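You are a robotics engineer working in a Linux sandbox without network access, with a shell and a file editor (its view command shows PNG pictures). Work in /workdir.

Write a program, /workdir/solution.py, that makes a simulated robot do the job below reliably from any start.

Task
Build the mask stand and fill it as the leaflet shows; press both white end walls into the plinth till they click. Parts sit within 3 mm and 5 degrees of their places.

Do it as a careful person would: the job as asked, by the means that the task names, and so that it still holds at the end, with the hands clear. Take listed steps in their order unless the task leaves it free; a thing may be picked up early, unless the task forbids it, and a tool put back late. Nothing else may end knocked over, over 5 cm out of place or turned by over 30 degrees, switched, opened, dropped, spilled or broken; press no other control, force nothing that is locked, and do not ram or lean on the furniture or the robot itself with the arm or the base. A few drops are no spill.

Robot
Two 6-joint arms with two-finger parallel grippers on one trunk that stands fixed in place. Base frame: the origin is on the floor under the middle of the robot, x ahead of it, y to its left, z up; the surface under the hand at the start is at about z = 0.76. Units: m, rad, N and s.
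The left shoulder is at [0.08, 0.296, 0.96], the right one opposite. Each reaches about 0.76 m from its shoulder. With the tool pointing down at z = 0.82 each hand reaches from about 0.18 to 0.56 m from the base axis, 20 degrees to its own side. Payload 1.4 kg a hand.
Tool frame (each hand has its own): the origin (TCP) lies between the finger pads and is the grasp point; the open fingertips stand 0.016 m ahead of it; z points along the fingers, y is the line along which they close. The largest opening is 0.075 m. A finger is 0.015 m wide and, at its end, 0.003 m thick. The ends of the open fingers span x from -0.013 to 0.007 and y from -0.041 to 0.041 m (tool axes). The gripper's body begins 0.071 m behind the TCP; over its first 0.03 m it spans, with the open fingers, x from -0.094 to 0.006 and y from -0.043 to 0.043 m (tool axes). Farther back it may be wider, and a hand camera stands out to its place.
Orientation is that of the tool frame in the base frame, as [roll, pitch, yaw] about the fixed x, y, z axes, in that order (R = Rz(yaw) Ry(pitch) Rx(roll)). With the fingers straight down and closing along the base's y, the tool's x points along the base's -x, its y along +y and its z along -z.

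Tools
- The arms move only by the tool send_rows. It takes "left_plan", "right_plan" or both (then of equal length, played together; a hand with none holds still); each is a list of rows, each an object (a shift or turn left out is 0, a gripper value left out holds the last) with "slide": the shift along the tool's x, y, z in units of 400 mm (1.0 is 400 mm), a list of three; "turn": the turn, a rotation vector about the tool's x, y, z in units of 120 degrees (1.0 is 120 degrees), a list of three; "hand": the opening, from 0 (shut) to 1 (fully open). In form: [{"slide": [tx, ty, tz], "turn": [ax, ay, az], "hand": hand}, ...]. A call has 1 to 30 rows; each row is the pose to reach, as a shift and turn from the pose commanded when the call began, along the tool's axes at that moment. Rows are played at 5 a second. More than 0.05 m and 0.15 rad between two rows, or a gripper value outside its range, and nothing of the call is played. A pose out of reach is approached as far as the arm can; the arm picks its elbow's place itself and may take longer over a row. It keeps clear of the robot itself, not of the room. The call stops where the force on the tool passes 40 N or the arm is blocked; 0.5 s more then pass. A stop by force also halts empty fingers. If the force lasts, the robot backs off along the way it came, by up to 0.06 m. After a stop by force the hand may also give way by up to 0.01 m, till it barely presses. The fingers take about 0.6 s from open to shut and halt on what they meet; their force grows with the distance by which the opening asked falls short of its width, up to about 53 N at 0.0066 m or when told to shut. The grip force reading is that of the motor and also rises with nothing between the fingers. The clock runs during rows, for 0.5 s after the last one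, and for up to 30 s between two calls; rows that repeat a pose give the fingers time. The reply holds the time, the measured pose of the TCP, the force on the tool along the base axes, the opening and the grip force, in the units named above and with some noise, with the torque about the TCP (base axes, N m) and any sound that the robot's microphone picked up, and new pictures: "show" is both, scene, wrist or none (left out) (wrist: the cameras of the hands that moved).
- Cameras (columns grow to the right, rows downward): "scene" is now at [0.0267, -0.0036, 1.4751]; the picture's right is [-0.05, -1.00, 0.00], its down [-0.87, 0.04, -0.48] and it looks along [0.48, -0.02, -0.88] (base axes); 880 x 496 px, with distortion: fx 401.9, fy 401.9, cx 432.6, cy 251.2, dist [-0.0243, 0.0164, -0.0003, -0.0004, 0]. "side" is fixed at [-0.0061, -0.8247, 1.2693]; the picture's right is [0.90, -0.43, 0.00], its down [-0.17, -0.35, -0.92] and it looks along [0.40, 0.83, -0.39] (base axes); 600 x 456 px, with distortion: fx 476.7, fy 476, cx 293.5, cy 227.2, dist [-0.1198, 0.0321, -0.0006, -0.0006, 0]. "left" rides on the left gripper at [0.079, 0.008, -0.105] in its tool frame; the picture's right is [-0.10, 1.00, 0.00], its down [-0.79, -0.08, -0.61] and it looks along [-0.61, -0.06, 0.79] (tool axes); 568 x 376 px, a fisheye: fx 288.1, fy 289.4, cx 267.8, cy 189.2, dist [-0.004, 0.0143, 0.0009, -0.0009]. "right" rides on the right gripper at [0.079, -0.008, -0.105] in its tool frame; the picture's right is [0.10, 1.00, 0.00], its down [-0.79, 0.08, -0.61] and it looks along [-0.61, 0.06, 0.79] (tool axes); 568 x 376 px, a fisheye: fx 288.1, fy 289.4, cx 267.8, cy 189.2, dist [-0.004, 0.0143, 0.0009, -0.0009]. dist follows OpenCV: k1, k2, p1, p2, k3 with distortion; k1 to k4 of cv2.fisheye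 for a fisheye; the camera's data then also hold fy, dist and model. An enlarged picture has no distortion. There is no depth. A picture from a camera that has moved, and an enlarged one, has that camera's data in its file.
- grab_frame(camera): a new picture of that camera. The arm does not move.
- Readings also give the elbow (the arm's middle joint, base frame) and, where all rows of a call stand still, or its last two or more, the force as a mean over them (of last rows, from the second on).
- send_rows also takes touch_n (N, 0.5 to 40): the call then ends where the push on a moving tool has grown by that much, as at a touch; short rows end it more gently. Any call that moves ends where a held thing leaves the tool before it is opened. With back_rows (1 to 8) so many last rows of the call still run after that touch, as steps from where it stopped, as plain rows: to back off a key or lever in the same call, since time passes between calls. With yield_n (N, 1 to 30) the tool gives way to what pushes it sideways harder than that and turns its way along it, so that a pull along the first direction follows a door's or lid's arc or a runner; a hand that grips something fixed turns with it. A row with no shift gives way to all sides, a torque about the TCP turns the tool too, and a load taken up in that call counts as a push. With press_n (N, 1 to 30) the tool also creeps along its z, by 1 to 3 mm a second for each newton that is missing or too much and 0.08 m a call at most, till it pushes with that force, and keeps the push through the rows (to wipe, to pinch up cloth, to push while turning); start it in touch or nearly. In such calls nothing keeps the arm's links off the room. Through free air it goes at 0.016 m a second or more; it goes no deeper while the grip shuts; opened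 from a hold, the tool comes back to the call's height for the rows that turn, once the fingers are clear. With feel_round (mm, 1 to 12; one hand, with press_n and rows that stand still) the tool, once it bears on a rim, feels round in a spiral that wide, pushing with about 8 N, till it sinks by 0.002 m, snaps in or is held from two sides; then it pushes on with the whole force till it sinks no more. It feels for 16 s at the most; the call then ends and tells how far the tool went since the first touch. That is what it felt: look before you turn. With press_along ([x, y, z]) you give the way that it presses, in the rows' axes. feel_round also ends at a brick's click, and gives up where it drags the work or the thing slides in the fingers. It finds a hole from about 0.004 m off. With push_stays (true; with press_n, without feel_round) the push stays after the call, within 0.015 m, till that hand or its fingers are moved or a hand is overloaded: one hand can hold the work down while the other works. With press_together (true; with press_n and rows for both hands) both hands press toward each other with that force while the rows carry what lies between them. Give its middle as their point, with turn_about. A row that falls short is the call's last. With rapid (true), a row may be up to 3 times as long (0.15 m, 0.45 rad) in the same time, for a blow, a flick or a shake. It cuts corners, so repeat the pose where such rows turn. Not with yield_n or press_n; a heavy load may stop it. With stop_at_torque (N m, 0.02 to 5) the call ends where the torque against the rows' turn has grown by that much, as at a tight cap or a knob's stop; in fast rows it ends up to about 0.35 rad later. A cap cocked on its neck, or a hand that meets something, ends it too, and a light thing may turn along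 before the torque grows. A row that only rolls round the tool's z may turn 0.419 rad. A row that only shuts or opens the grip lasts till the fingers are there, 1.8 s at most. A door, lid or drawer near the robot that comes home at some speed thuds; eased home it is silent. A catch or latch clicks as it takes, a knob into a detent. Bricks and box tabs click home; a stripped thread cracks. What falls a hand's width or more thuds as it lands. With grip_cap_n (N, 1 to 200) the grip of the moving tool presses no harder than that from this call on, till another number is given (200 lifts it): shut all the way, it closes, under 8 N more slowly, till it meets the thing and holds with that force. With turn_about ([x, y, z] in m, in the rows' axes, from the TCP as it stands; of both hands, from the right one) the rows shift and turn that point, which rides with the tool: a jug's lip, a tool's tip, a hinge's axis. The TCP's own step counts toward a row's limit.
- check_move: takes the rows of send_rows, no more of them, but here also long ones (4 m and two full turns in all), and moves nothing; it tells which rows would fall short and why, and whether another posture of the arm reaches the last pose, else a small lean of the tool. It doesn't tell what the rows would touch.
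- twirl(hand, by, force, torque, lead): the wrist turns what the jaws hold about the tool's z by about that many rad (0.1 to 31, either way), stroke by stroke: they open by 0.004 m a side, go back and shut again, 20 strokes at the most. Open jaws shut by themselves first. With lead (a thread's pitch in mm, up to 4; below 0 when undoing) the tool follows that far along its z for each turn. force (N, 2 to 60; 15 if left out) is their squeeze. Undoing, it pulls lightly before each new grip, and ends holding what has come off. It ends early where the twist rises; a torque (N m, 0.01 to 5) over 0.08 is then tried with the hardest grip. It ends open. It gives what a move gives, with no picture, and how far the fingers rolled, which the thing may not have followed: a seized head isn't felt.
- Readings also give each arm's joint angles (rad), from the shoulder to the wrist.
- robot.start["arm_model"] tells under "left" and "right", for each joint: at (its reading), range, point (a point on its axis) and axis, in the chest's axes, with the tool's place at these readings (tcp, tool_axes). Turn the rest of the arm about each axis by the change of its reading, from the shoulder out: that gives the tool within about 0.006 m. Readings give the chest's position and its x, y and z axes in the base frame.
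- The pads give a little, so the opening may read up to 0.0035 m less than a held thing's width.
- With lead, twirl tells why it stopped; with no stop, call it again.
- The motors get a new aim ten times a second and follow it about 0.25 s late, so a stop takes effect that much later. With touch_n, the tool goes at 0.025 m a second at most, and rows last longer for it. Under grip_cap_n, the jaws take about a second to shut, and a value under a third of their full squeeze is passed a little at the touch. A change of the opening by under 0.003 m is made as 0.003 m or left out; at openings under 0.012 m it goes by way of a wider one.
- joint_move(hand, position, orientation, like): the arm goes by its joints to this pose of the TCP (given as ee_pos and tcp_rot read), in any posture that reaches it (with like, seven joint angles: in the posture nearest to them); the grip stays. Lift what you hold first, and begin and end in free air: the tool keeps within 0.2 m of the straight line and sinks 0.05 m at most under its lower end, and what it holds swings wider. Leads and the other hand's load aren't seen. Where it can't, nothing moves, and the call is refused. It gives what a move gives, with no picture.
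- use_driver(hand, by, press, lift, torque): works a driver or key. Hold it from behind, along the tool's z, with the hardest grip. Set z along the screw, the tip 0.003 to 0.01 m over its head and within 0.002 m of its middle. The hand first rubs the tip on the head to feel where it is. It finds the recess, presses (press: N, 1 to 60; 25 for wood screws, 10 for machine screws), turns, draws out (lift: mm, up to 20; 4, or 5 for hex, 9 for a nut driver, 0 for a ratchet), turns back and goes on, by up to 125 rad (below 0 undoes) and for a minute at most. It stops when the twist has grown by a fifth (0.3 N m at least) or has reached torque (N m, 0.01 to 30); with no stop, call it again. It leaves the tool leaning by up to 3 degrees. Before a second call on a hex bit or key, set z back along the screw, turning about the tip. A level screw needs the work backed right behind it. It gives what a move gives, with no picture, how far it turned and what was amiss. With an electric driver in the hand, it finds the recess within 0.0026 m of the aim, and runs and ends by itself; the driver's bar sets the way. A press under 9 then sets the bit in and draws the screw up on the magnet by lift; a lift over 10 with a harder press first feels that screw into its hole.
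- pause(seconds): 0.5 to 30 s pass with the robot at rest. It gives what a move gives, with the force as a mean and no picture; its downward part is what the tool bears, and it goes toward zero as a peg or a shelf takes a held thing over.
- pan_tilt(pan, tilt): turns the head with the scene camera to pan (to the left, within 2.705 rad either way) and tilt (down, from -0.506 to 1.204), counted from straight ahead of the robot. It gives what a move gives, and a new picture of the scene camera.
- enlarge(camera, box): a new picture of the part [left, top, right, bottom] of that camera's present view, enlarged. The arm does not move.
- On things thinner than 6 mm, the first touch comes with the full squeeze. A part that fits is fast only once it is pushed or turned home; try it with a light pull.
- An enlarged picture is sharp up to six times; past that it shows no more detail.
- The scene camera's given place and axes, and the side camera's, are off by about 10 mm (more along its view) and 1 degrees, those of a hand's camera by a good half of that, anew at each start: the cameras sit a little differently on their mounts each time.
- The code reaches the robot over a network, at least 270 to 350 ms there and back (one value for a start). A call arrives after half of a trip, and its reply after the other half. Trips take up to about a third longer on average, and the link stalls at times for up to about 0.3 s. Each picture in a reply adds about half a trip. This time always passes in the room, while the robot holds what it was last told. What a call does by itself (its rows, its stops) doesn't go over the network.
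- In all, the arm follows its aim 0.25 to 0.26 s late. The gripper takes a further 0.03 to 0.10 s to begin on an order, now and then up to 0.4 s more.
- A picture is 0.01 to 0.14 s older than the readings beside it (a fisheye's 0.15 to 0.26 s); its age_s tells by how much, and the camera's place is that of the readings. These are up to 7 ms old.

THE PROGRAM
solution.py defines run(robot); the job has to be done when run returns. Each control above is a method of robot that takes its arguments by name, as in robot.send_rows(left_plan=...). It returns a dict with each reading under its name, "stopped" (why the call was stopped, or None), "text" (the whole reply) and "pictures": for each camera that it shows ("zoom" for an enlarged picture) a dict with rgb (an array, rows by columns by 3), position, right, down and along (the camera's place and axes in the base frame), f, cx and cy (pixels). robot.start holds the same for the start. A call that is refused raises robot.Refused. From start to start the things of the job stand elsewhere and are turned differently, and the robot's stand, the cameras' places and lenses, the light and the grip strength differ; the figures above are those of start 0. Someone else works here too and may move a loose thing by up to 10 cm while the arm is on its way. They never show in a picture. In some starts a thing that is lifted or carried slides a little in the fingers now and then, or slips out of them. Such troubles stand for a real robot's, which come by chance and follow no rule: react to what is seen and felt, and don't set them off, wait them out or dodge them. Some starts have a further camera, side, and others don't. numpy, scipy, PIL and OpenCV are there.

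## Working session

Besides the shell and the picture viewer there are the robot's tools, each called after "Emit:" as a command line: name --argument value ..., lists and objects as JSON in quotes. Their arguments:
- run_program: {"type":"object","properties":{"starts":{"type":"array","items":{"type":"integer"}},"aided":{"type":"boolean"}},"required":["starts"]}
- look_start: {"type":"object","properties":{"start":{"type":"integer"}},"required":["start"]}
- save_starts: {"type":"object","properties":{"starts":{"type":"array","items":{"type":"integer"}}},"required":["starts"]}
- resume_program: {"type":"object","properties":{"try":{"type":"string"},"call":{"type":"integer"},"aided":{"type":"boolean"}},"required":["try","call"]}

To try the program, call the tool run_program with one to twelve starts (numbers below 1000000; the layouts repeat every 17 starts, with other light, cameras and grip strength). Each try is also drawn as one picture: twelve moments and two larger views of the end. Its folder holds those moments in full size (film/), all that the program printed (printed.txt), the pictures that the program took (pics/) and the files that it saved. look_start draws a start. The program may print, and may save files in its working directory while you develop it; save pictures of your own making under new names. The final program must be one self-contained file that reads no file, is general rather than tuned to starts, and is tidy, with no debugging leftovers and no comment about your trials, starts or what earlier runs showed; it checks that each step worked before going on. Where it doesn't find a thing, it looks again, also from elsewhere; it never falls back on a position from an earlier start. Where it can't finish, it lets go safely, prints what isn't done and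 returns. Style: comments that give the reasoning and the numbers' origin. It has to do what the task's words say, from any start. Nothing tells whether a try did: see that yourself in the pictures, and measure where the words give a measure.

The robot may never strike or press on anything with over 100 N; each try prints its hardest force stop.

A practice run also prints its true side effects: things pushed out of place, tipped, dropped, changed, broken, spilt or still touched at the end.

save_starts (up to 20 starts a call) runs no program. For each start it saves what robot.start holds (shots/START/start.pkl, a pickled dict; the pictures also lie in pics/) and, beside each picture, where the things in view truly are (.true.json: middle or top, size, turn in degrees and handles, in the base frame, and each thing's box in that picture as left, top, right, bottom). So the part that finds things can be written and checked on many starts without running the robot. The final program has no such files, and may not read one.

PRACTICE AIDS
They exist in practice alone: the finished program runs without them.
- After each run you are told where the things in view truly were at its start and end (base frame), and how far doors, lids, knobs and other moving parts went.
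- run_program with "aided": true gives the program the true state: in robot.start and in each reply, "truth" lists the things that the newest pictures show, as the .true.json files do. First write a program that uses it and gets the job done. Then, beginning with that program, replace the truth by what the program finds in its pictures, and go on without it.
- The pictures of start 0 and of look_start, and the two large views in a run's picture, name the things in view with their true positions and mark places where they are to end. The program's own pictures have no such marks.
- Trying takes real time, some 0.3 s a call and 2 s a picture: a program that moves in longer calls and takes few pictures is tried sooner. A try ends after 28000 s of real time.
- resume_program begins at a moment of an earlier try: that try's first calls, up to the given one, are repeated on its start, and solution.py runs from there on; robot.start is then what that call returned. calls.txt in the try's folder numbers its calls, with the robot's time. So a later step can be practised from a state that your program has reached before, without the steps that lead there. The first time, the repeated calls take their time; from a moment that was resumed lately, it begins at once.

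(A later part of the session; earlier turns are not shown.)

```bash
cd /workdir; sed -n 1000,1460p /tmp/single.py
```

```text
# ---------------------------------------------------------------- the arms

class Trouble(Exception):
    """A step did not work out."""


class Listener:
    """The robot's controls, with an ear for the walls' catches: each takes
    with a snap and springs with a pop."""

    def __init__(self, robot):
        self.controls, self.start = robot, robot.start
        self.sounds = []  # those since the list was last cleared
        self.latched = 0  # how many catches hold

    def call(self, control, **arguments):
        try:
            reply = getattr(self.controls, control)(**arguments)
        except self.controls.Refused as refusal:
            raise Trouble(f"{control} was refused ({refusal})") from refusal
        for sound in re.findall("snap|pop", " ".join(re.findall("heard: (.*)", reply["text"]))):
            self.sounds.append(sound)
            self.latched = np.clip(self.latched + (1 if sound == "snap" else -1), 0, 2)
        return reply


class Calibration:
    """Where the hand truly is, given its readings.

    The readings err by millimetres and degrees. The hand's camera shows the
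    true pose; a shift of the base, offsets of the joints and a shift of the
    tool are fitted to all that it has shown.
    """

    SPREAD = np.r_[np.array([12, 12, 3]) * MM, np.array([0.3, 0.3, 1]) * DEG,
                   np.array([1, 1, 1, 2, 2, 3]) * DEG,
                   np.ones(3) * 2 * MM, np.ones(3) * 1.5 * DEG]
    NOISE = np.r_[np.ones(3) * 1.5 * MM, np.ones(3) * 0.35 * DEG]

    def __init__(self, chain):
        self.chain = chain
        self.held, self.pull = np.diag(self.SPREAD ** -2), np.zeros(18)
        self.base, self.offsets, self.tool = np.eye(4), np.zeros(6), np.eye(4)

    def hands(self, q):
        return self.base @ self.chain.forward(q + self.offsets) @ self.tool

    def solve(self, hands):
        """As Chain.solve, for true poses of the hand."""
        q, links = self.chain.solve(inverse(self.base) @ hands
                                    @ inverse(self.tool))
        return q - self.offsets, apply(self.base, links)

    def slopes(self, q):
        T = self.chain.forward(q)[0]
        base = np.eye(6)
        base[:3, 3:] = np.cross(T[:3, 3], np.eye(3))
        return np.c_[base, self.chain.jacobian(q), np.kron(np.eye(2), T[:3, :3])]

    def learn(self, q, hand):
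        A = self.slopes(q) / self.NOISE[:, None]
        known = np.linalg.solve(self.held, self.pull)
        miss = gap(self.hands(q)[0], hand) / self.NOISE
        self.held += A.T @ A
        self.pull += A.T @ (miss + A @ known)
        base, self.offsets, tool = np.linalg.solve(self.held, self.pull).reshape(3, 6)
        self.base, self.tool = nudged(np.eye(4), base), nudged(np.eye(4), tool)

    def doubt(self, q):
        """How many millimetres and degrees the estimate may be off."""
        A = self.slopes(q)
        spread = np.sqrt(np.diag(A @ np.linalg.solve(self.held, A.T))
                         + self.NOISE ** 2)
        return spread[:3].max() / MM, spread[3:].max() / DEG


class Arm:
    """One arm, moved by true poses of its hand."""

    # Friction lets each joint rest this far (rad) either side of its aim. A
    # tremor of twice that, fading out, leaves the tool within half a
    # millimetre. Shoulder and elbow swing against each other to keep it small.
    TREMOR = np.array([4.5, 12, -10.5, 13, 9, 8]) * 1e-3
    FADE = np.linspace(2.4, 0.8, 10)
    STIFFNESS = np.array([80.0, 80, 80, 10, 10, 10])  # N m per rad
    WIDEST = 75 * MM

    def __init__(self, robot, side):
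        self.robot, self.side = robot, side
        start = robot.start
        chest = pose(np.array(start["chest axes"]).T, start["chest position"])
        self.chain = Chain(start["arm_model"][side], chest)
        self.calibration = Calibration(self.chain)
        self.note(start)
        self.given_mount = inverse(self.read) @ camera_pose(start["pictures"][side])
        self.mount, self.mount_match = self.given_mount, 0.0
        self.camera = Body(side + " camera")
        self.order = self.read      # the pose last commanded
        self.adrift = True          # ... which is only a guess at times
        self.sag = np.zeros(6)      # aim less reading of the joints, at rest
        self.leftover = np.zeros(6)  # what the calibration misses just here
        self.load = self.grip = None  # the held part, and the hand in its frame
        self.width = 0.0            # of the part, between the fingers
        self.play_room = 0.0        # how far each finger may open from it

    def note(self, reply):
        self.reply = reply
        angles = Rotation.from_euler("xyz", reply[self.side + "_tcp_rot"])
        self.read = pose(angles.as_matrix(), reply[self.side + "_ee_pos"])
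        self.q = self.chain.solve(self.read)[0][0]
        self.opening = reply[self.side + "_gripper_width"]

    @property
    def hand(self):
        return nudged(self.calibration.hands(self.q)[0], self.leftover)

    def holds(self):
        """Whether the fingers stand as far apart as the load is wide there.
        The pads give by up to 3.5 mm."""
        return max(self.width - 5 * MM, 0.4 * MM) < self.opening < self.width + 4 * MM

    def saw_hand_at(self, hand, surely):
        if surely:
            self.calibration.learn(self.q, hand)
        self.leftover = gap(self.calibration.hands(self.q)[0], hand)

    def joints(self, hands):
        return self.calibration.solve(nudged(hands, -self.leftover))[0]

    def spare(self, hands):
        return self.chain.spare(self.joints(hands))

    def bend(self, force, point):
        """How far each joint, and with them a point that rides with the hand,
        yields to a force on that point. To push with a force, the joints'
        aims have to lead by just as much."""
        q = self.q + self.calibration.offsets
        J, tool = self.chain.jacobian(q), self.calibration.base @ self.chain.forward(q)[0]
        J = J[:3] + np.cross(J[3:].T, point - tool[:3, 3]).T
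        turns = force @ J / self.STIFFNESS
        return turns, turns @ J.T

    def boxes(self, hands, opening, as_read=False):
        """The arm from the middle of its upper link on, at each pose of the
        hand: where it truly is, or else where its readings put it."""
        hands = np.reshape(hands, (-1, 4, 4))
        q, links = self.calibration.solve(hands)
        if as_read:
            hands = self.chain.forward(q)
            links = self.chain.solve(hands)[1]
        elbow, wrist, cross = links.transpose(1, 0, 2)
        hinge = unit(np.cross(Z, cross - self.chain.points[0]))
        # The wrist's link runs 0.0735 m down and 0.04 m back to the crossing;
        # the sideways hinge's motor sticks out 0.1 m ahead of that.
        outward = rotated(unit(wrist - cross), hinge,
                          np.array(90 * DEG + np.arctan2(0.04, 0.0735)))
        links = (((self.chain.shoulder + elbow) / 2, elbow, 0.04),
                 (elbow, wrist, 0.036), (wrist, cross, 0.04),
                 (cross, cross + 0.07 * outward, 0.034))
        sets = [Boxes.riding(hands, hand_boxes(opening))]
        for start, end, half in links:
            along = unit(end - start)
            axes = np.stack([along, hinge, np.cross(along, hinge)], 2)
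            halves = np.full(start.shape, half)
            halves[:, 0] = np.linalg.norm(end - start, axis=1) / 2 + 0.8 * half
            sets.append(Boxes((start + end)[:, None] / 2, axes[:, None],
                              halves[:, None]))
        return Boxes.join(sets)

    def gap_to(self, hands, other, there, opening):
        """The least gap to the other arm with its hand there. The robot's own
        guard goes by the readings, and stops the arms where these boxes
        overlap by about 10 mm; so that gap counts too."""
        return min(self.boxes(hands, opening, as_read).clearance(
            other.boxes(there, opening, as_read)).min() + 0.01 * as_read
            for as_read in (False, True))

    def play(self, aims, opening=None, **options):
        """Send rows of joint aims."""
        low, high = self.chain.limits.T
        orders = []
        for T in self.chain.forward(np.clip(aims, low + 0.004, high - 0.004)):
            orders += line(([self.order] + orders)[-1], T, 0.048, 0.145)
        for first in range(0, len(orders), 30):
            rows = []
            for T in orders[first:first + 30]:
                step = inverse(self.order) @ T
                rows.append({"slide": (step[:3, 3] / 0.4).tolist(),
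                             "turn": (turn_vector(step) / (120 * DEG)).tolist()})
                if opening is not None:
                    rows[-1]["hand"] = float(np.clip(opening / self.WIDEST, 0, 1))
            self.note(self.robot.call("send_rows", **{self.side + "_plan": rows}, **options))
            self.order = T
            if self.load:
                self.load.T = self.hand @ inverse(self.grip)
            if self.reply["stopped"] or "out of reach" in self.reply["text"]:
                self.order, self.adrift = self.read, True
                raise Trouble(f"the {self.side} arm was stopped: "
                              f"{self.reply['stopped'] or 'out of reach'}")

    def regain(self):
        """Make the commanded pose known again, by an order in the base frame.
        That is refused next to the other arm; the guess has to do there."""
        q = np.clip(self.q + self.sag, *(self.chain.limits + [0.02, -0.02]).T)
        T = self.chain.forward(q)[0]
        angles = Rotation.from_matrix(T[:3, :3]).as_euler("xyz")
        with suppress(Trouble):
            self.note(self.robot.call(
                "joint_move", hand=self.side, position=T[:3, 3].tolist(),
                orientation=angles.tolist(), like=np.insert(q, 2, 0).tolist()))
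            self.adrift = bool(self.reply["stopped"])
            self.order = self.read if self.adrift else T

    def follow(self, q, tremor=0.0, free=True, **options):
        """Go through joint angles, trembling on the way if asked, and settle
        at the last. If that is in free air, the sag is noted."""
        sizes = np.r_[np.full(len(q), tremor), self.FADE, 0]
        sizes *= (-1) ** np.arange(len(sizes))[::-1]
        q = np.vstack([q] + [q[-1]] * (len(self.FADE) + 1))
        self.play(q + self.sag + np.outer(sizes, self.TREMOR), **options)
        if free:
            self.sag += 0.45 * np.clip(q[-1] - self.q, -0.02, 0.02)

    def creep(self, q, start=None):
        """Go through joint angles with no tremor, which would shake what the
        hand touches. Instead, each moving joint's aim leads by its friction.
        A hand that is pushing starts from its aim, not from where it is."""
        way = np.vstack([self.q if start is None else start, q, q[-1], q[-1]])
        lead = np.clip((way[3:] - way[:-3]) / 0.004, -1, 1) * abs(self.TREMOR)
        self.play(np.vstack([q + lead, q[-1] + lead[-1]]) + self.sag)

    def glide(self, goal, pace=0.012, **options):
        """Move the hand along a straight line, so many metres to a row."""
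        hands = line(self.hand, goal, pace, pace * 4)
        if self.spare(hands).min() < -0.01:
            raise Trouble(f"the {self.side} arm can't reach that far")
        self.follow(self.joints(hands), **options)

    def set_opening(self, opening, **options):
        aim = self.chain.solve(self.order)[0]
        self.play(np.repeat(aim, 3, 0), opening, **options)


# ------------------------------------------------------------------ routes

SWING = np.array([0.5, 0.5, 0.4, 0.25, 0.2, 0.12])  # tool's metres per rad


class Route:
    """A way for an arm from where it is to a pose of its hand: the shortest
    one through random postures that keeps clear, checked lazily."""

    # Fast moves stray by up to 10 mm and slow ones by half of that.
    MARGINS = (25 * MM, 14 * MM)

    def __init__(self, arm, other, goal, obstacles, opening):
        self.arm, self.goal = arm, goal
        self.obstacles, self.opening = obstacles, opening
        self.guarded = other.boxes(other.hand, other.opening, as_read=True)
        self.ends = np.vstack([arm.q, arm.joints([goal])])
        if arm.chain.spare(self.ends)[1] < -0.01:
            raise Trouble(f"the {arm.side} arm can't reach that far")
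        self.end_room = self.room(self.ends)
        self.rng = np.random.default_rng(0)
        for self.margin in self.MARGINS:
            self.corners = self.search()
            if self.corners is not None:
                return
        raise Trouble(f"the {arm.side} arm finds no clear way")

    def room(self, q):
        """For each posture, the gap to all obstacles, and the gap between the
        arms as the robot's guard sees it."""
        arm = self.arm
        hands = arm.calibration.hands(q)
        boxes = [arm.boxes(hands, self.opening)]
        if arm.load:
            boxes.append(Boxes.riding(hands @ inverse(arm.grip),
                                      arm.load.shape.bounds))
        return np.c_[Boxes.join(boxes).clearance(self.obstacles),
                     arm.boxes(hands, self.opening, as_read=True).clearance(self.guarded)]

    def clear(self, q):
        """The ends may be close to things; from there on the gap has to grow."""
        away = np.linalg.norm((q[:, None] - self.ends) * SWING, axis=2, keepdims=True)
        needed = (self.end_room - 0.25 * abs(self.end_room) - MM + 0.1 * away).min(1)
        return (self.room(q) >= np.minimum(needed, (self.margin, 5 * MM))).all(1)

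    @staticmethod
    def between(a, b):
        count = int(np.linalg.norm((b - a) * SWING) / 0.01) + 2
        return np.linspace(a, b, count)

    def exits(self):
        """Postures on straight lines from both ends, to get out of narrows."""
        hands = []
        for T in (self.arm.hand, self.goal):
            across = unit(T[:3, 1] * [1, 1, 0])
            ways = [Z] + [unit(rotated(across, Z, np.array(k * 90 * DEG)) + rise * Z)
                          for k in range(4) for rise in (0, 1)]
            hands += [shifted(T, far * way) for way in ways for far in (0.035, 0.07, 0.11)]
        return self.arm.joints(hands)

    def postures(self, spread, count=200):
        """Poses above the straight way, and postures scattered round them."""
        arm, start, (first, last) = self.arm, self.arm.hand, self.ends
        shares = np.clip(self.rng.uniform(-0.5, 1.5, count), 0, 1)
        lifts = self.rng.uniform(0, 0.2, count)
        step = gap(start, self.goal)
        q = arm.joints([shifted(nudged(start, share * step), lift * Z)
                        for share, lift in zip(shares, lifts)])
        lost = arm.chain.spare(q) < -0.5
        q[lost] = first + np.outer(shares[lost], last - first)
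        q += self.rng.normal(0, spread, q.shape) / np.maximum(SWING, 0.4)
        return np.clip(q, *(arm.chain.limits + [0.06, -0.06]).T)

    def passable(self, a, b):
        return self.clear(self.between(a, b)).all()

    def search(self):
        if self.passable(*self.ends):
            return self.ends
        nodes, checked = self.ends, {}
        for spread in (0, 0.01, 0.04, 0.1, 0.2):
            more = self.postures(spread) if spread else self.exits()
            more = more[self.arm.chain.spare(more) > 0.05]
            nodes = np.vstack([nodes, more[self.clear(more)][:70]])
            lengths = np.linalg.norm((nodes[:, None] - nodes) * SWING, axis=2)
            near = lengths.argsort(1).argsort(1) <= 12
            lengths *= near | near.T
            for _ in range(300):
                for leg, good in checked.items():
                    lengths[leg] *= good
                before = shortest_path(lengths, indices=0, return_predecessors=True)[1]
                way = [1]
                while way[0] > 0:
                    way.insert(0, before[way[0]])
                if way[0] < 0:
                    break
                legs = list(zip(way, way[1:]))
                for a, b in legs:
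                    if (a, b) not in checked:
                        checked[a, b] = checked[b, a] = self.passable(nodes[a], nodes[b])
                if all(checked[leg] for leg in legs):
                    return self.shortened(nodes[way])
        return None

    def shortened(self, corners):
        if len(corners) <= 2:
            return corners
        k = next((k for k in range(len(corners) - 1, 1, -1)
                  if self.passable(corners[0], corners[k])), 1)
        return np.vstack([corners[:1], self.shortened(corners[k:])])

    def rows(self, pace):
        """Joint angles row by row: slow at the corners and where it is tight."""
        rows = []
        for a, b in zip(self.corners, self.corners[1:]):
            q = self.between(a, b)
            gone = np.linalg.norm((q - a) * SWING, axis=1)
            ramp = np.sqrt(0.02 * (np.minimum(gone, gone[-1] - gone) + 0.003))
            tight = np.maximum(1.5 * (self.room(q)[:, 0] - 7 * MM), 0.007)
            speed = np.minimum(np.minimum(ramp, tight), pace)
            time = np.r_[0, np.cumsum(np.diff(gone) / np.minimum(speed[1:], speed[:-1]))]
            ticks = np.linspace(0, time[-1], int(time[-1]) + 2)[1:]
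            rows.append(a + np.outer(np.interp(ticks, time, np.linspace(0, 1, len(q))), b - a))
        return np.vstack(rows)


# --------------------------------------------------------------- the bench

class Part(Body):
    """A thing on the table. A part of the stand has a place in the plinth's
    frame, and may go in either way round. It clears the stand at `entry`
    above that place, and meets its close fit at `mouth` (millimetres)."""

    click_force = np.inf  # what it took to click a wall home
    origin = None         # where it was taken from
    drop = 0.0            # how far above its place it is to be let go

    def __init__(self, name, shape, place=None, entry=0, either_way=False, mouth=None):
        super().__init__(name, shape)
        self.place, self.either_way = place, either_way
        self.entry, self.mouth = entry * MM, (mouth or entry) * MM
        self.refuted = []  # poses at which a closer look didn't find it

    @property
    def corners(self):
        ends = np.array(np.meshgrid(*self.shape.bounds.T)).reshape(3, -1).T
        return apply(self.T, ends)


def upright(T, z):
    """The pose stood up straight at a height, facing the same way."""
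    return at(*T[:2, 3], z) @ spin(Z, heading(T[:3, 1]) - 90 * DEG)


class Bench:
    """What is known of the things on the table, and the means to look."""

    HAND_BOX = [120, 0, 420, 200]  # the fingers and all that lies ahead of them
    WIDE_BOX = [70, 0, 470, 265]

    def __init__(self, robot):
        self.robot = Listener(robot)
        self.arms = self.left, self.right = [Arm(self.robot, side)
                                             for side in ("left", "right")]
        self.rng = np.random.default_rng(0)
        self.lens = robot.start["pictures"]["scene"]
        self.head = Body("scene camera", T=camera_pose(self.lens))
        self.board, self.blocks = Part("board", BOARD), Part("blocks", BLOCKS)
        self.leaflet = Part("leaflet", LEAFLET)
        self.leaflet.landmark = False  # its model is rough, and it may get nudged
        self.plinth = Part("plinth", PLINTH)
        self.blocks.carrier, self.blocks.local = self.board, at()
        top = PLINTH_TOP * MM
        self.walls = [Part(f"{side} wall", WALL,
                           at(0, y * MM, SLOT_FLOOR * MM) @ spin(Z, 90 * DEG), 14, True)
                      for side, y in (("left", SLOT_Y), ("right", -SLOT_Y))]
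        # The middle grooves begin at the floor of the rail's notch.
        self.panels = [Part(f"{colour} panel", PANELS[colour], at(x * MM, 0, top), 116,
                            mouth=116 if x else 106)
                       for colour, x in (("blue", GROOVE_X), ("orange", 0),
                                         ("green", -GROOVE_X))]
        self.bundles = [Part(f"{colour} bundle", BUNDLES[colour], at(x * MM, 0, top),
                             entry, True)
                        for colour, x, entry in (("yellow", -GROOVE_X / 2, 62),
                                                 ("blue", GROOVE_X / 2, 116))]
        self.rail = Part("header rail", RAIL, at(z=118 * MM), 20, True, 10)
        self.steps = self.walls, self.panels, self.bundles, [self.rail]
        self.parts = sum(self.steps, [])
        # What is found is left out of later searches, so the things that are
        # hard to mistake or that hide others come first.
        self.search_order = self.panels + self.walls + self.bundles + [self.rail]

    @property
    def things(self):
        every = [self.board, self.blocks, self.plinth, self.leaflet] + self.parts
        return [thing for thing in every if thing.T is not None]

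    def other(self, arm):
        return self.left if arm is self.right else self.right

    def holder(self, part):
        return next((arm for arm in self.arms if arm.load is part), None)

    @staticmethod
    def over(base, part):
        """Whether a part's middle is known to be over the plinth or the board."""
        if base.T is None or part.T is None:
            return False
        middle = apply(inverse(base.T) @ part.T, part.shape.middle)
        return bool((abs(middle[:2]) < base.shape.high[:2]).all())

    def on_plinth(self, part):
        return self.over(self.plinth, part)

    def obstacles(self, arm, but=(), parked=False):
        """All that an arm has to keep clear of; the other arm as well, unless
        that is going to be parked."""
```

```bash
cd /workdir; sed -n 1460,1930p /tmp/single.py
```

```text
        that is going to be parked."""
        sets = [Boxes.riding(thing.T, thing.shape.hull) for thing in self.things
                if thing is not arm.load and thing not in but]
        sets.append(Boxes.riding(at(), FIXTURES))
        # Whatever is piled up beside the board is taken to be 160 mm high on
        # its left and 40 mm on its right.
        if self.board.T is not None:
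            sets.append(Boxes.riding(self.board.T, corners_of(
                [(-250, 500, 430, 900, -10, 150), (100, 500, -900, -370, -10, 20)])))
        other = self.other(arm)
        if not parked:
            sets.append(other.boxes(other.hand, other.opening))
        return Boxes.join(sets)

    def travel(self, arm, goal, opening=None):
        """Take the hand to a pose by a clear way."""
        # In free air, the hand rests within 20 mm and 3 degrees of its orders.
        if arm.adrift or (np.array(apart(arm.order, arm.read)) > (0.035, 6 * DEG)).any():
            arm.regain()
        arm.leftover = np.zeros(6)
        route = Route(arm, self.other(arm), goal, self.obstacles(arm),
                      max(arm.opening, opening or 0))
        arm.follow(route.rows(0.03 if arm.load else 0.045), opening=opening)

    def home(self, arm):
        """A pose out of the way and out of the scene camera's view, from which
        the hand's camera looks across the board."""
        side = 1 if arm is self.left else -1
        return (at(0.35, side * 0.47, 1.09 if arm.load else 1.03) @ spin(Z, -side * 25 * DEG)
                @ spin(Y, -45 * DEG) @ spin(Z, -side * 20 * DEG) @ DOWN)

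    def parked(self, arm):
        return apart(arm.hand, self.home(arm))[0] < 0.05

    def park(self, arm):
        if not self.parked(arm):
            self.travel(arm, self.home(arm))

    def park_both(self):
        """An arm that the other one hems in gets a second turn."""
        with suppress(Trouble):
            self.park(self.left)
        self.park(self.right)
        self.park(self.left)

    def hand_view(self, arm, box=HAND_BOX):
        reply = self.robot.call("enlarge", camera=arm.side, box=box)
        arm.camera.T = arm.hand @ arm.mount
        view = View(reply["pictures"]["zoom"], arm.camera)
        other = self.other(arm)
        view.blockers = Boxes.join([
            Boxes.riding(arm.hand, np.vstack([finger_boxes(arm.opening), HAND_BODY])),
            other.boxes(other.hand, other.opening)])
        return view

    def head_view(self, points=None, margin=12):
        """The scene camera's picture, enlarged to fit some points if given."""
        box = ([0, 0, *self.lens["rgb"].shape[1::-1]] if points is None
               else framing(self.lens, self.head.T, points, margin))
        reply = self.robot.call("enlarge", camera="scene", box=box)
        view = View(reply["pictures"]["zoom"], self.head)
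        view.blockers = Boxes.join([a.boxes(a.hand, a.opening) for a in self.arms])
        return view

    def far_views(self, arm, points):
        """Views of some points by the scene camera and by the other hand's, if
        that is parked and can tell where it is. It sees the face of a wall
        over its slot, of which the other two see only the edge."""
        views, other = [self.head_view(points)], self.other(arm)
        if self.parked(other):
            view = self.hand_view(other, framing(self.robot.start["pictures"][other.side],
                                                 other.hand @ other.mount, points, 15))
            views += [view] if self.locate_hand(other, view, 0.62) else []
        return views

    def board_view(self):
        """The board with a rim round it, a wide one on the far side."""
        return self.head_view(apply(self.board.T, [
            (x, y, z) for x, z in ((-0.19, 0), (0.3, 0.1)) for y in (-0.38, 0.38)]))

    def with_plinth(self, part):
        return np.vstack([part.corners, self.plinth.corners])

    def aim_head(self, view, doubt):
        """Fit the scene camera, which may be off by 10 mm and a degree, and
        with it all known things; these stay on the level they rest on."""
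        free = [t for t in self.things if not t.carrier]
        for doubt, tries in ((doubt, 200), (0.2, 30)):
            priors = [self.prior(thing, 7 * doubt) for thing in free]
            fit = Fit([view], self.things, self.things, free + [self.head],
                      priors + [Prior(self.head, self.head.T, 10 * doubt, doubt)], tries)
        return fit

    def calibrate_mount(self, arm, view):
        """Find where the camera sits on the hand, from the open fingers. It
        may be 15 mm off its given place, and 25 mm along its view. The best
        find so far is kept; a true one matches over 80 % of the outline."""
        view.camera, view.blockers = Body("camera"), None
        camera, fingers = view.camera, Body("fingers", FINGERS, np.eye(4))
        for offset in product((-9, 0, 9), (-9, 0, 9), range(-21, 22, 7)):
            camera.T = arm.given_mount @ at(*np.array(offset) * MM)
            Fit([view], [fingers], [], [camera], [Prior(camera, camera.T, 3, 0.6)], 30)
            share = Fit([view], [fingers], [], [camera],
                        [Prior(camera, arm.given_mount, (6, 6, 10), 0.6)], 0).support()[1]
            if share > arm.mount_match:
                arm.mount_match, arm.mount = share, camera.T
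        return arm.mount_match > 0.8

    def locate_hand(self, arm, view, least=0.4):
        """Fit the hand's camera to the things whose poses are known."""
        known = [thing for thing in self.things if not self.holder(thing)]
        guess, best = arm.camera.T, (-1, 0, None)
        mm, deg = arm.calibration.doubt(arm.q)
        for attempt, widen in enumerate((1.3, 3, 2, 2)):
            arm.camera.T = guess if attempt < 2 else best[2]
            Fit([view], known, self.things, [arm.camera],
                [Prior(arm.camera, arm.camera.T, widen * mm, widen * deg)],
                200 if attempt or deg > 1 else 40)
            fit = Fit([view], known, self.things, [arm.camera],
                      [Prior(arm.camera, arm.camera.T, 2, 0.5)], 16)
            count, share = fit.support()
            if share > best[0] + 0.03 * attempt:
                best = share, count, arm.camera.T
            # True fits find three quarters of their edges or more.
            if best[0] > 0.72 or count < 80:
                break
        share, count, arm.camera.T = best
        return share > least and count > 80

    def prior(self, thing, loose=1):
        """Where a thing should be now, given where it was last seen."""
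        T, slide = thing.T, 2 * loose
        if thing.carrier is self.plinth:
            return Prior(thing, thing.local, 1, 0.7, anchor=self.plinth)
        if thing in (self.plinth, self.board):
            return Prior(thing, upright(T, BOARD_Z), (slide, slide, 0.1), (0.03, 0.03, 1))
        if thing is self.leaflet:
            return Prior(thing, upright(T, TABLE_Z) @ spin(Y, LEAFLET_LEAN), (slide, slide, 0.1),
                         (0.03, 0.1, 1), about=spin(Y, -LEAFLET_LEAN))
        for floor in (BOARD_Z, TABLE_Z, BOARD_Z + PLINTH_TOP * MM):
            if T[2, 2] > 0.997 and abs(T[2, 3] - floor) < 4 * MM:
                return Prior(thing, upright(T, floor), (slide, slide, 0.3), (0.2, 0.8, 1))
        corners = thing.corners
        lowest = corners[corners[:, 2] < corners[:, 2].min() + 3 * MM]
        low = lowest.mean(0)
        for floor in (BOARD_Z, TABLE_Z):
            if abs(low[2] - floor) < 4 * MM:
                # A thing that is propped up may be so at any angle.
                return Prior(thing, at(z=floor - low[2]) @ T, (slide, slide, 0.5),
                             1.5 if len(lowest) > 2 else 5, about=inverse(T) @ at(*low))
        return Prior(thing, T, slide, 1.5)

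    def camera_priors(self, views):
        """The hands' cameras are less sure of their places than the head's."""
        return [Prior(view.camera, view.camera.T, *(
            (0.5, 0.05) if view.camera is self.head else (2, 0.5))) for view in views]

    def load_prior(self, arm, loose, slide):
        """The pads fix a held part's plane; within that plane it can slide."""
        across = abs(arm.grip[:3, 1]) > 0.7
        return Prior(arm.load, inverse(arm.camera.T) @ arm.load.T,
                     np.where(across, 0.7 * loose, slide),
                     np.where(across, slide, 0.5 * loose), arm.camera, at(*arm.grip[:3, 3]))

    def follow_load(self, arm, views, loose):
        """Look for the held part where it was in the fingers, and then ever
        further off between them. A farther find has to match clearly better."""
        held = arm.camera.T @ inverse(arm.grip @ arm.mount)
        closing = arm.hand[:3, 1]
        down = unit(closing * closing[2] - Z)
        best = -1, held
        for fall, slide in ((0, 1), (0, 4), (8, 5), (16, 5), (24, 5), (32, 5), (-12, 6)):
            arm.load.T = shifted(held, fall * MM * down)
            match = Fit(views, [arm.load], self.things, [arm.load],
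                        [self.load_prior(arm, loose, slide)], 20 * slide).agreement()
            if match > best[0] + 0.05:
                best = match, arm.load.T
            if best[0] > 0.83:
                break
        arm.load.T = best[1]

    def look(self, arm, focus=(), points=None, loose=1):
        """Look with the hand's camera, and with the others at the points
        given; update the hand, its load and the things in focus."""
        views = [self.hand_view(arm)]
        if not self.locate_hand(arm, views[0]):
            arm.camera.T = arm.hand @ arm.mount
        if points is not None:
            views += self.far_views(arm, points) if arm.load else [self.head_view(points)]
        free = [view.camera for view in views] + list(focus)
        priors = self.camera_priors(views) + [self.prior(thing) for thing in focus]
        if arm.load:
            self.follow_load(arm, views, loose)
            free.append(arm.load)
            priors.append(self.load_prior(arm, 1, 1))
        fit = Fit(views, self.things, self.things, free, priors)
        arm.saw_hand_at(arm.camera.T @ inverse(arm.mount), fit.support()[1] > 0.5)
        if arm.load:
            arm.grip = inverse(arm.load.T) @ arm.hand
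        return fit

    def confirm(self, arm, part):
        """Look at a part from near by. If it isn't there, it has been moved or
        mistaken, and has to be searched for anew."""
        expected = part.T
        fit = self.look(arm, [part], part.corners)
        count, share = fit.support(part, fit.views[0])
        if not fit.pins(part) or count > 40 and share < 0.3:
            if not self.holder(part) and not self.on_plinth(part):
                part.T, part.refuted = None, part.refuted + [expected]
            raise Trouble(f"the {part.name} is not where it was")


# ------------------------------------------------------------------- grips

REACH_MARGIN = 0.09  # rad; the sag and the tremor need about half of it
WALL_TILT = 11 * DEG  # a wall goes into its slot leaning towards the robot
# A finger seen from the side, in millimetres along the tool's x and z.
FINGER_SIDE = np.vstack([np.linspace(a, b, 20) for a, b in pairwise(
    [(7, 0, -12), (7, 0, 16), (-4, 0, 16), (-13, 0, 7), (-20, 0, -12)])]) * MM

# Ways to hold a part: the hand's poses in the part's frame and what each of
# them costs, the part's width between the fingers, and the most play that
# these can have on either side.
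Grips = namedtuple("Grips", "holds costs width play")


def face_grips(shape, edges, depths, pitch, slants):
    """Grips on a part's two faces over some of its edges (0 is the top, 180
    the foot), so many millimetres deep and apart. The hand may slant within
    the part's plane."""
    holds, costs = [], []
    for edge in edges:
        frame = at(*shape.middle) @ spin(X, edge * DEG)
        _, long, high = abs(frame[:3, :3]) @ shape.size / 2 / MM
        end = (round(long) - 15) // pitch * pitch
        for y, depth, slant, side in product(range(-end, end + 1, pitch), depths,
                                             slants, (-90, 90)):
            if depth < 2 * high - 20:
                holds.append(frame @ at(0, y * MM, (high - depth) * MM)
                             @ spin(X, slant * DEG) @ spin(Z, side * DEG) @ DOWN)
                costs.append((slant / 45) ** 2 + (y / 60) ** 2 + ((depth - 18) / 25) ** 2)
    holds, costs = np.array(holds), np.array(costs)
    hand = Boxes.riding(holds, np.vstack([HAND_BODY, HAND_CAMERA]))
    clear = hand.clearance(Boxes.riding(at(), shape.bounds), 0.01) > 5 * MM
    return Grips(holds[clear], costs[clear], shape.size[0], 0.012)


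def flat_grips(part):
    """Pinches on the edges of a part that lies flat, with the fingertips 1 mm
    above its underside: across its height, or with one finger in a notch."""
    shape, thick = part.shape, part.shape.size[0]
    down = -np.sign(part.T[2, 0]) * X
    # Each pinch: its spots (y, z in mm), its axis, width and play, and the way
    # along z to the floor of its notch. A finger meets that floor 5 mm sooner
    # than its outline suggests, so the spots are 7 mm short of it.
    pinches = [([(y, shape.middle[2] / MM) for y in range(-75, 76, 15)],
                Z, shape.size[2], 0.008, 0)]
    if shape is RAIL:
        pinches.append(([(-111.8, 3), (111.8, 3)], Y, 12.4 * MM, 5 * MM, 1))
    if shape is WALL:
        pinches.append(([(-31.3, 127), (31.3, 127)], Y, 49.4 * MM, 4 * MM, -1))
    for spots, axis, width, play, inward in pinches:
        holds, costs = [], []
        for (y, z), side, slant in product(spots, (-1, 1), range(-60, 61, 2)):
            R = np.c_[np.cross(side * axis, down), side * axis, down] @ turn(Y * slant * DEG)
            finger = FINGER_SIDE @ R.T
            depths = finger @ down
            touching = finger[depths > depths.max() - thick]
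            aside = (inward * (touching[:, 2] * inward).max() * Z if inward
                     else touching[:, 1].mean() * Y)
            holds.append(pose(R, np.array([0, y, z]) * MM - aside
                              + down * (thick / 2 - MM - depths.max())))
            # A thin part swings in the fingers unless it is held near its middle.
            costs.append((slant / 45) ** 2 + abs(y) * MM / (5 * thick))
        if width < Arm.WIDEST:
            yield Grips(np.array(holds), np.array(costs), width,
                        min(play, (Arm.WIDEST - width) / 2))


def awkwardness(arm, hands, opening, obstacles, least_gap=1.5 * MM, margin=REACH_MARGIN):
    """A cost for each pose of the hand, which grows as it nears the arm's
    limits or an obstacle, and is infinite where it comes too near."""
    spare = arm.spare(hands)
    cost = np.full(len(hands), np.inf)
    can = np.flatnonzero(spare > margin)
    for some in np.array_split(can, len(can) // 200 + 1):
        if len(some):
            room = arm.boxes(hands[some], opening).clearance(obstacles, 0.02) / MM
            tight = np.where(room > 1, 4 / np.maximum(room, 1), 5 - room)
            cost[some] = np.where(room * MM > least_gap, 0.07 / spare[some] + tight, np.inf)
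    return cost


def roomiest_opening(hand, width, obstacles, play=0.012):
    """The opening at which the fingers keep farthest both from the part
    between them and from all round it. (Under 12 mm they open wider first.)"""
    plays = np.minimum(np.array([4, 6, 8, 10, 12]) * MM, play)
    openings = np.clip(width + 2 * plays, 0.014, Arm.WIDEST)
    rooms = [Boxes.riding(hand, finger_boxes(opening)).clearance(obstacles)[0]
             for opening in openings]
    return openings[np.argmax(np.minimum(plays, rooms))]


def way_out(arm, hand, opening, obstacles, far):
    """A pose from which the fingers can come in straight, and to which they
    can leave: back along the tool, straight up, or something in between. At
    the end of the arm's reach, a shorter way has to do."""
    for share in (1, 0.7, 0.45):
        ends = [shifted(hand, share * far * unit(up * Z - (1 - up) * hand[:3, 2]))
                for up in (0, 0.35, 0.7, 1)]
        costs = [awkwardness(arm, np.array(line(hand, end, 0.01, 1)), opening,
                             obstacles, -1, 0.04).sum() for end in ends]
        if min(costs) < np.inf:
            break
    return ends[np.argmin(costs)]


def leaning(holds, degrees):
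    """The same grips with the hand leaning across the part's plane."""
    closings = spin(Y, degrees * DEG) @ holds
    closings[..., :3, 3] = holds[..., :3, 3]
    return closings


def tipped(part, degrees):
    """The pose of a standing part once it is tipped onto an edge of its foot."""
    return part.T @ turned_about(np.sign(degrees) * part.shape.high[0] * X, Y, degrees * DEG)


class Plan:
    """What it costs either hand to take a part, to pass it on and to place
    it. Where one hand takes it well and the other places it well, or where
    it has to be taken by its edges, it goes from hand to hand."""

    HANDOVER = 2.0  # about what a grip at a slant of 60 degrees costs

    def __init__(self, bench, part, failures=0):
        self.bench, self.part, self.failures = bench, part, failures
        self.obstacles = {arm: bench.obstacles(arm, [part], parked=True) for arm in bench.arms}
        # Where the hand doesn't fit between the walls, a panel may be let go a
        # little early: it is deep in its grooves by then, and slides home.
        self.places = list(product([part.place] + [part.place @ HALF_TURN] * part.either_way,
                                   (0, 0.015, 0.03) if part in bench.panels else (0,)))
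        self.fine = face_grips(part.shape, [0], (-1, 4, 12, 22, 35), 15, range(-70, 71, 10))
        self.coarse = face_grips(part.shape, [0], (12, 22, 35), 30, range(-60, 61, 20))
        self.between = face_grips(part.shape, (0, 90, 180, 270), [22], 30, range(-40, 41, 20))

    def summed(self, arm, stops, **limits):
        """Half the awkwardness of each grip over some stops of the hand."""
        costs = np.zeros(len(stops[0][0]))
        for hands, opening in stops:
            can = np.isfinite(costs)
            if can.any():
                costs[can] += awkwardness(arm, hands[can], opening,
                                          self.obstacles[arm], **limits) / 2
        return costs

    def placing(self, arm, holds, **limits):
        """The cost of each grip for each way that the part may be placed."""
        part = self.part
        midway = (at(z=part.entry) @ spin(Y, -WALL_TILT) if part in self.bench.walls
                  else at(z=part.entry / 2))
        return np.array([drop / 0.025 + self.summed(arm, [
            (self.bench.plinth.T @ stop @ place @ holds, part.shape.size[0] + 0.006)
            for stop in (at(z=drop), midway, at(z=part.entry + 0.02))], **limits)
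            for place, drop in self.places])

    def taking(self, arm, grips, lean=0, lift=0.0):
        hands = at(z=lift) @ self.part.T @ leaning(grips.holds, lean)
        # Inside the stand the fingers have little room to open.
        play = min(grips.play, 0.004 if self.bench.on_plinth(self.part) else 0.008)
        lifted = at(z=lift + 0.025) @ tipped(self.part, lean) @ grips.holds
        costs = self.summed(arm, [(hands, grips.width + 2 * play), (lifted, grips.width)],
                            least_gap=-MM if lift else 1.5 * MM)
        if lean:
            # The more the hand leans, the deeper the far finger has to get hold.
            room = self.part.shape.high[1:] - abs(grips.holds[:, 1:3, 3])
            costs[(room < np.array([25, 0.85 * abs(lean)]) * MM).any(1)] = np.inf
        # After failures, chance has a say, so that the same grip isn't tried for ever.
        return costs + (lean / 15) ** 2 + self.bench.rng.random(len(hands)) * self.failures / 2

    @cached_property
    def finishing(self):
        return {arm: self.fine.costs + self.placing(arm, self.fine.holds).min(0)
                for arm in self.bench.arms}

    def passing(self, hold, width, options):
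        """The cost of going on by each of the other hand's options (grips and
        their costs), next to a hand that holds the part so."""
        holds, costs = options
        there = Boxes.riding(hold, hand_boxes(width + 0.016))
        room = np.minimum(*(Boxes.riding(holds @ at(z=-back), hand_boxes(
            self.fine.width + 0.024)).clearance(there) for back in (0, 0.05)))
        return self.HANDOVER + costs + np.where(room > 0.015, 0.01 / room.clip(0.015), np.inf)

    @cached_property
    def options(self):
        """For each arm, grips in which it may be handed the part, and the cost
        from there on: first those to hand it back from, then those to place it."""
        last, options = {}, {}
        for arm, costs in self.finishing.items():
            best = np.argsort(costs)[:120]
            last[arm] = self.fine.holds[best], costs[best]
        for arm, (holds, costs) in last.items():
            back = [self.passing(hold, self.fine.width, last[self.bench.other(arm)]).min()
                    for hold in self.between.holds] + self.between.costs / 2
            options[arm] = np.vstack([self.between.holds, holds]), np.r_[back, costs]
        return options

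    def first_grip(self):
        """The arm that is to take the part, the set of grips, the one to use
        and the lean of the hand as it comes. A bundle is free to rock, so a
        hand that has to lean to reach it can tip it into line."""
        part, bench = self.part, self.bench
        stands = part.T[2, 2] > 0.7
        leans = (0, -12, 12, -24, 24, -36, 36) if part in bench.bundles else (0,)
        least, choice = np.inf, None
        for arm, lean in product(bench.arms if stands else [], leans[:3]):
            costs = self.finishing[arm] + self.taking(arm, self.fine, lean)
            if costs.min() < least:
                least, choice = costs.min(), (arm, self.fine, self.fine.holds[costs.argmin()], lean)
        for grips, arm, lean in product([self.coarse] if stands else flat_grips(part),
                                        bench.arms if least > self.HANDOVER + 1 else [], leans):
            # The floor has to be touched, and the board's edge may have to be;
            # so clearance is judged at about the height of that edge.
            costs = self.taking(arm, grips, lean, 0 if stands else 0.009)
            costs += grips.costs * (0.2 if stands else 0.5)
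            for k in np.argsort(costs):
                if costs[k] + self.HANDOVER + 1 >= least:
                    break
                cost = costs[k] + self.passing(grips.holds[k], grips.width,
                                               self.options[bench.other(arm)]).min()
                if cost < least:
                    least, choice = cost, (arm, grips, grips.holds[k], lean)
        if not choice:
            raise Trouble(f"no hand can take the {part.name} to its place")
        return choice

    def meeting(self, giver):
        """The other hand's grip, and a pose of the part in the free space over
        the board at which both arms have reach to spare and keep apart; or None."""
        bench, part, taker = self.bench, self.part, self.bench.other(giver)
        holds = self.options[taker][0]
        costs = self.passing(giver.grip, giver.width, self.options[taker])
        poses = np.tile(np.eye(4), (30000, 1, 1))
        poses[:, :3, :3] = Rotation.random(len(poses), random_state=bench.rng).as_matrix()
        poses[:, :3, 3] = bench.rng.uniform((0.3, -0.15, 0.98), (0.5, 0.15, 1.1), (len(poses), 3))
        poses = poses @ at(*-part.shape.middle)
        for k in np.argsort(costs)[:min(12, np.isfinite(costs).sum())]:
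            hands = [(arm, poses @ grip @ at(z=-back)) for back in (0, 0.065)
                     for arm, grip in ((giver, giver.grip), (taker, holds[k]))]
            spare = np.min([arm.spare(T) for arm, T in hands], 0)
            # Hands that point down keep the board in their cameras' view.
            ease = np.where(spare > 0.2, 0.3 / spare.clip(0.2), np.inf) + sum(
                T[:, 2, 2] for _, T in hands[:2])
            for n in np.argsort(ease)[:min(400, np.isfinite(ease).sum())]:
                boxes = [arm.boxes(T[n], 0.05) for arm, T in hands]
                boxes.append(Boxes.riding(poses[n], part.shape.bounds))
                if (Boxes.join(boxes).clearance(self.obstacles[giver])[0] > 0.03
                        and taker.gap_to([T[n] for _, T in hands[1::2]],
                                         giver, hands[0][1][n], 0.05) > 0.012):
                    return holds[k], poses[n]
        return None


# ---------------------------------------------------------------- surveying

def identify(bench, thing, view):
    """Search one view for a thing. Its pose is set, or left None."""
    thing.T = None
```

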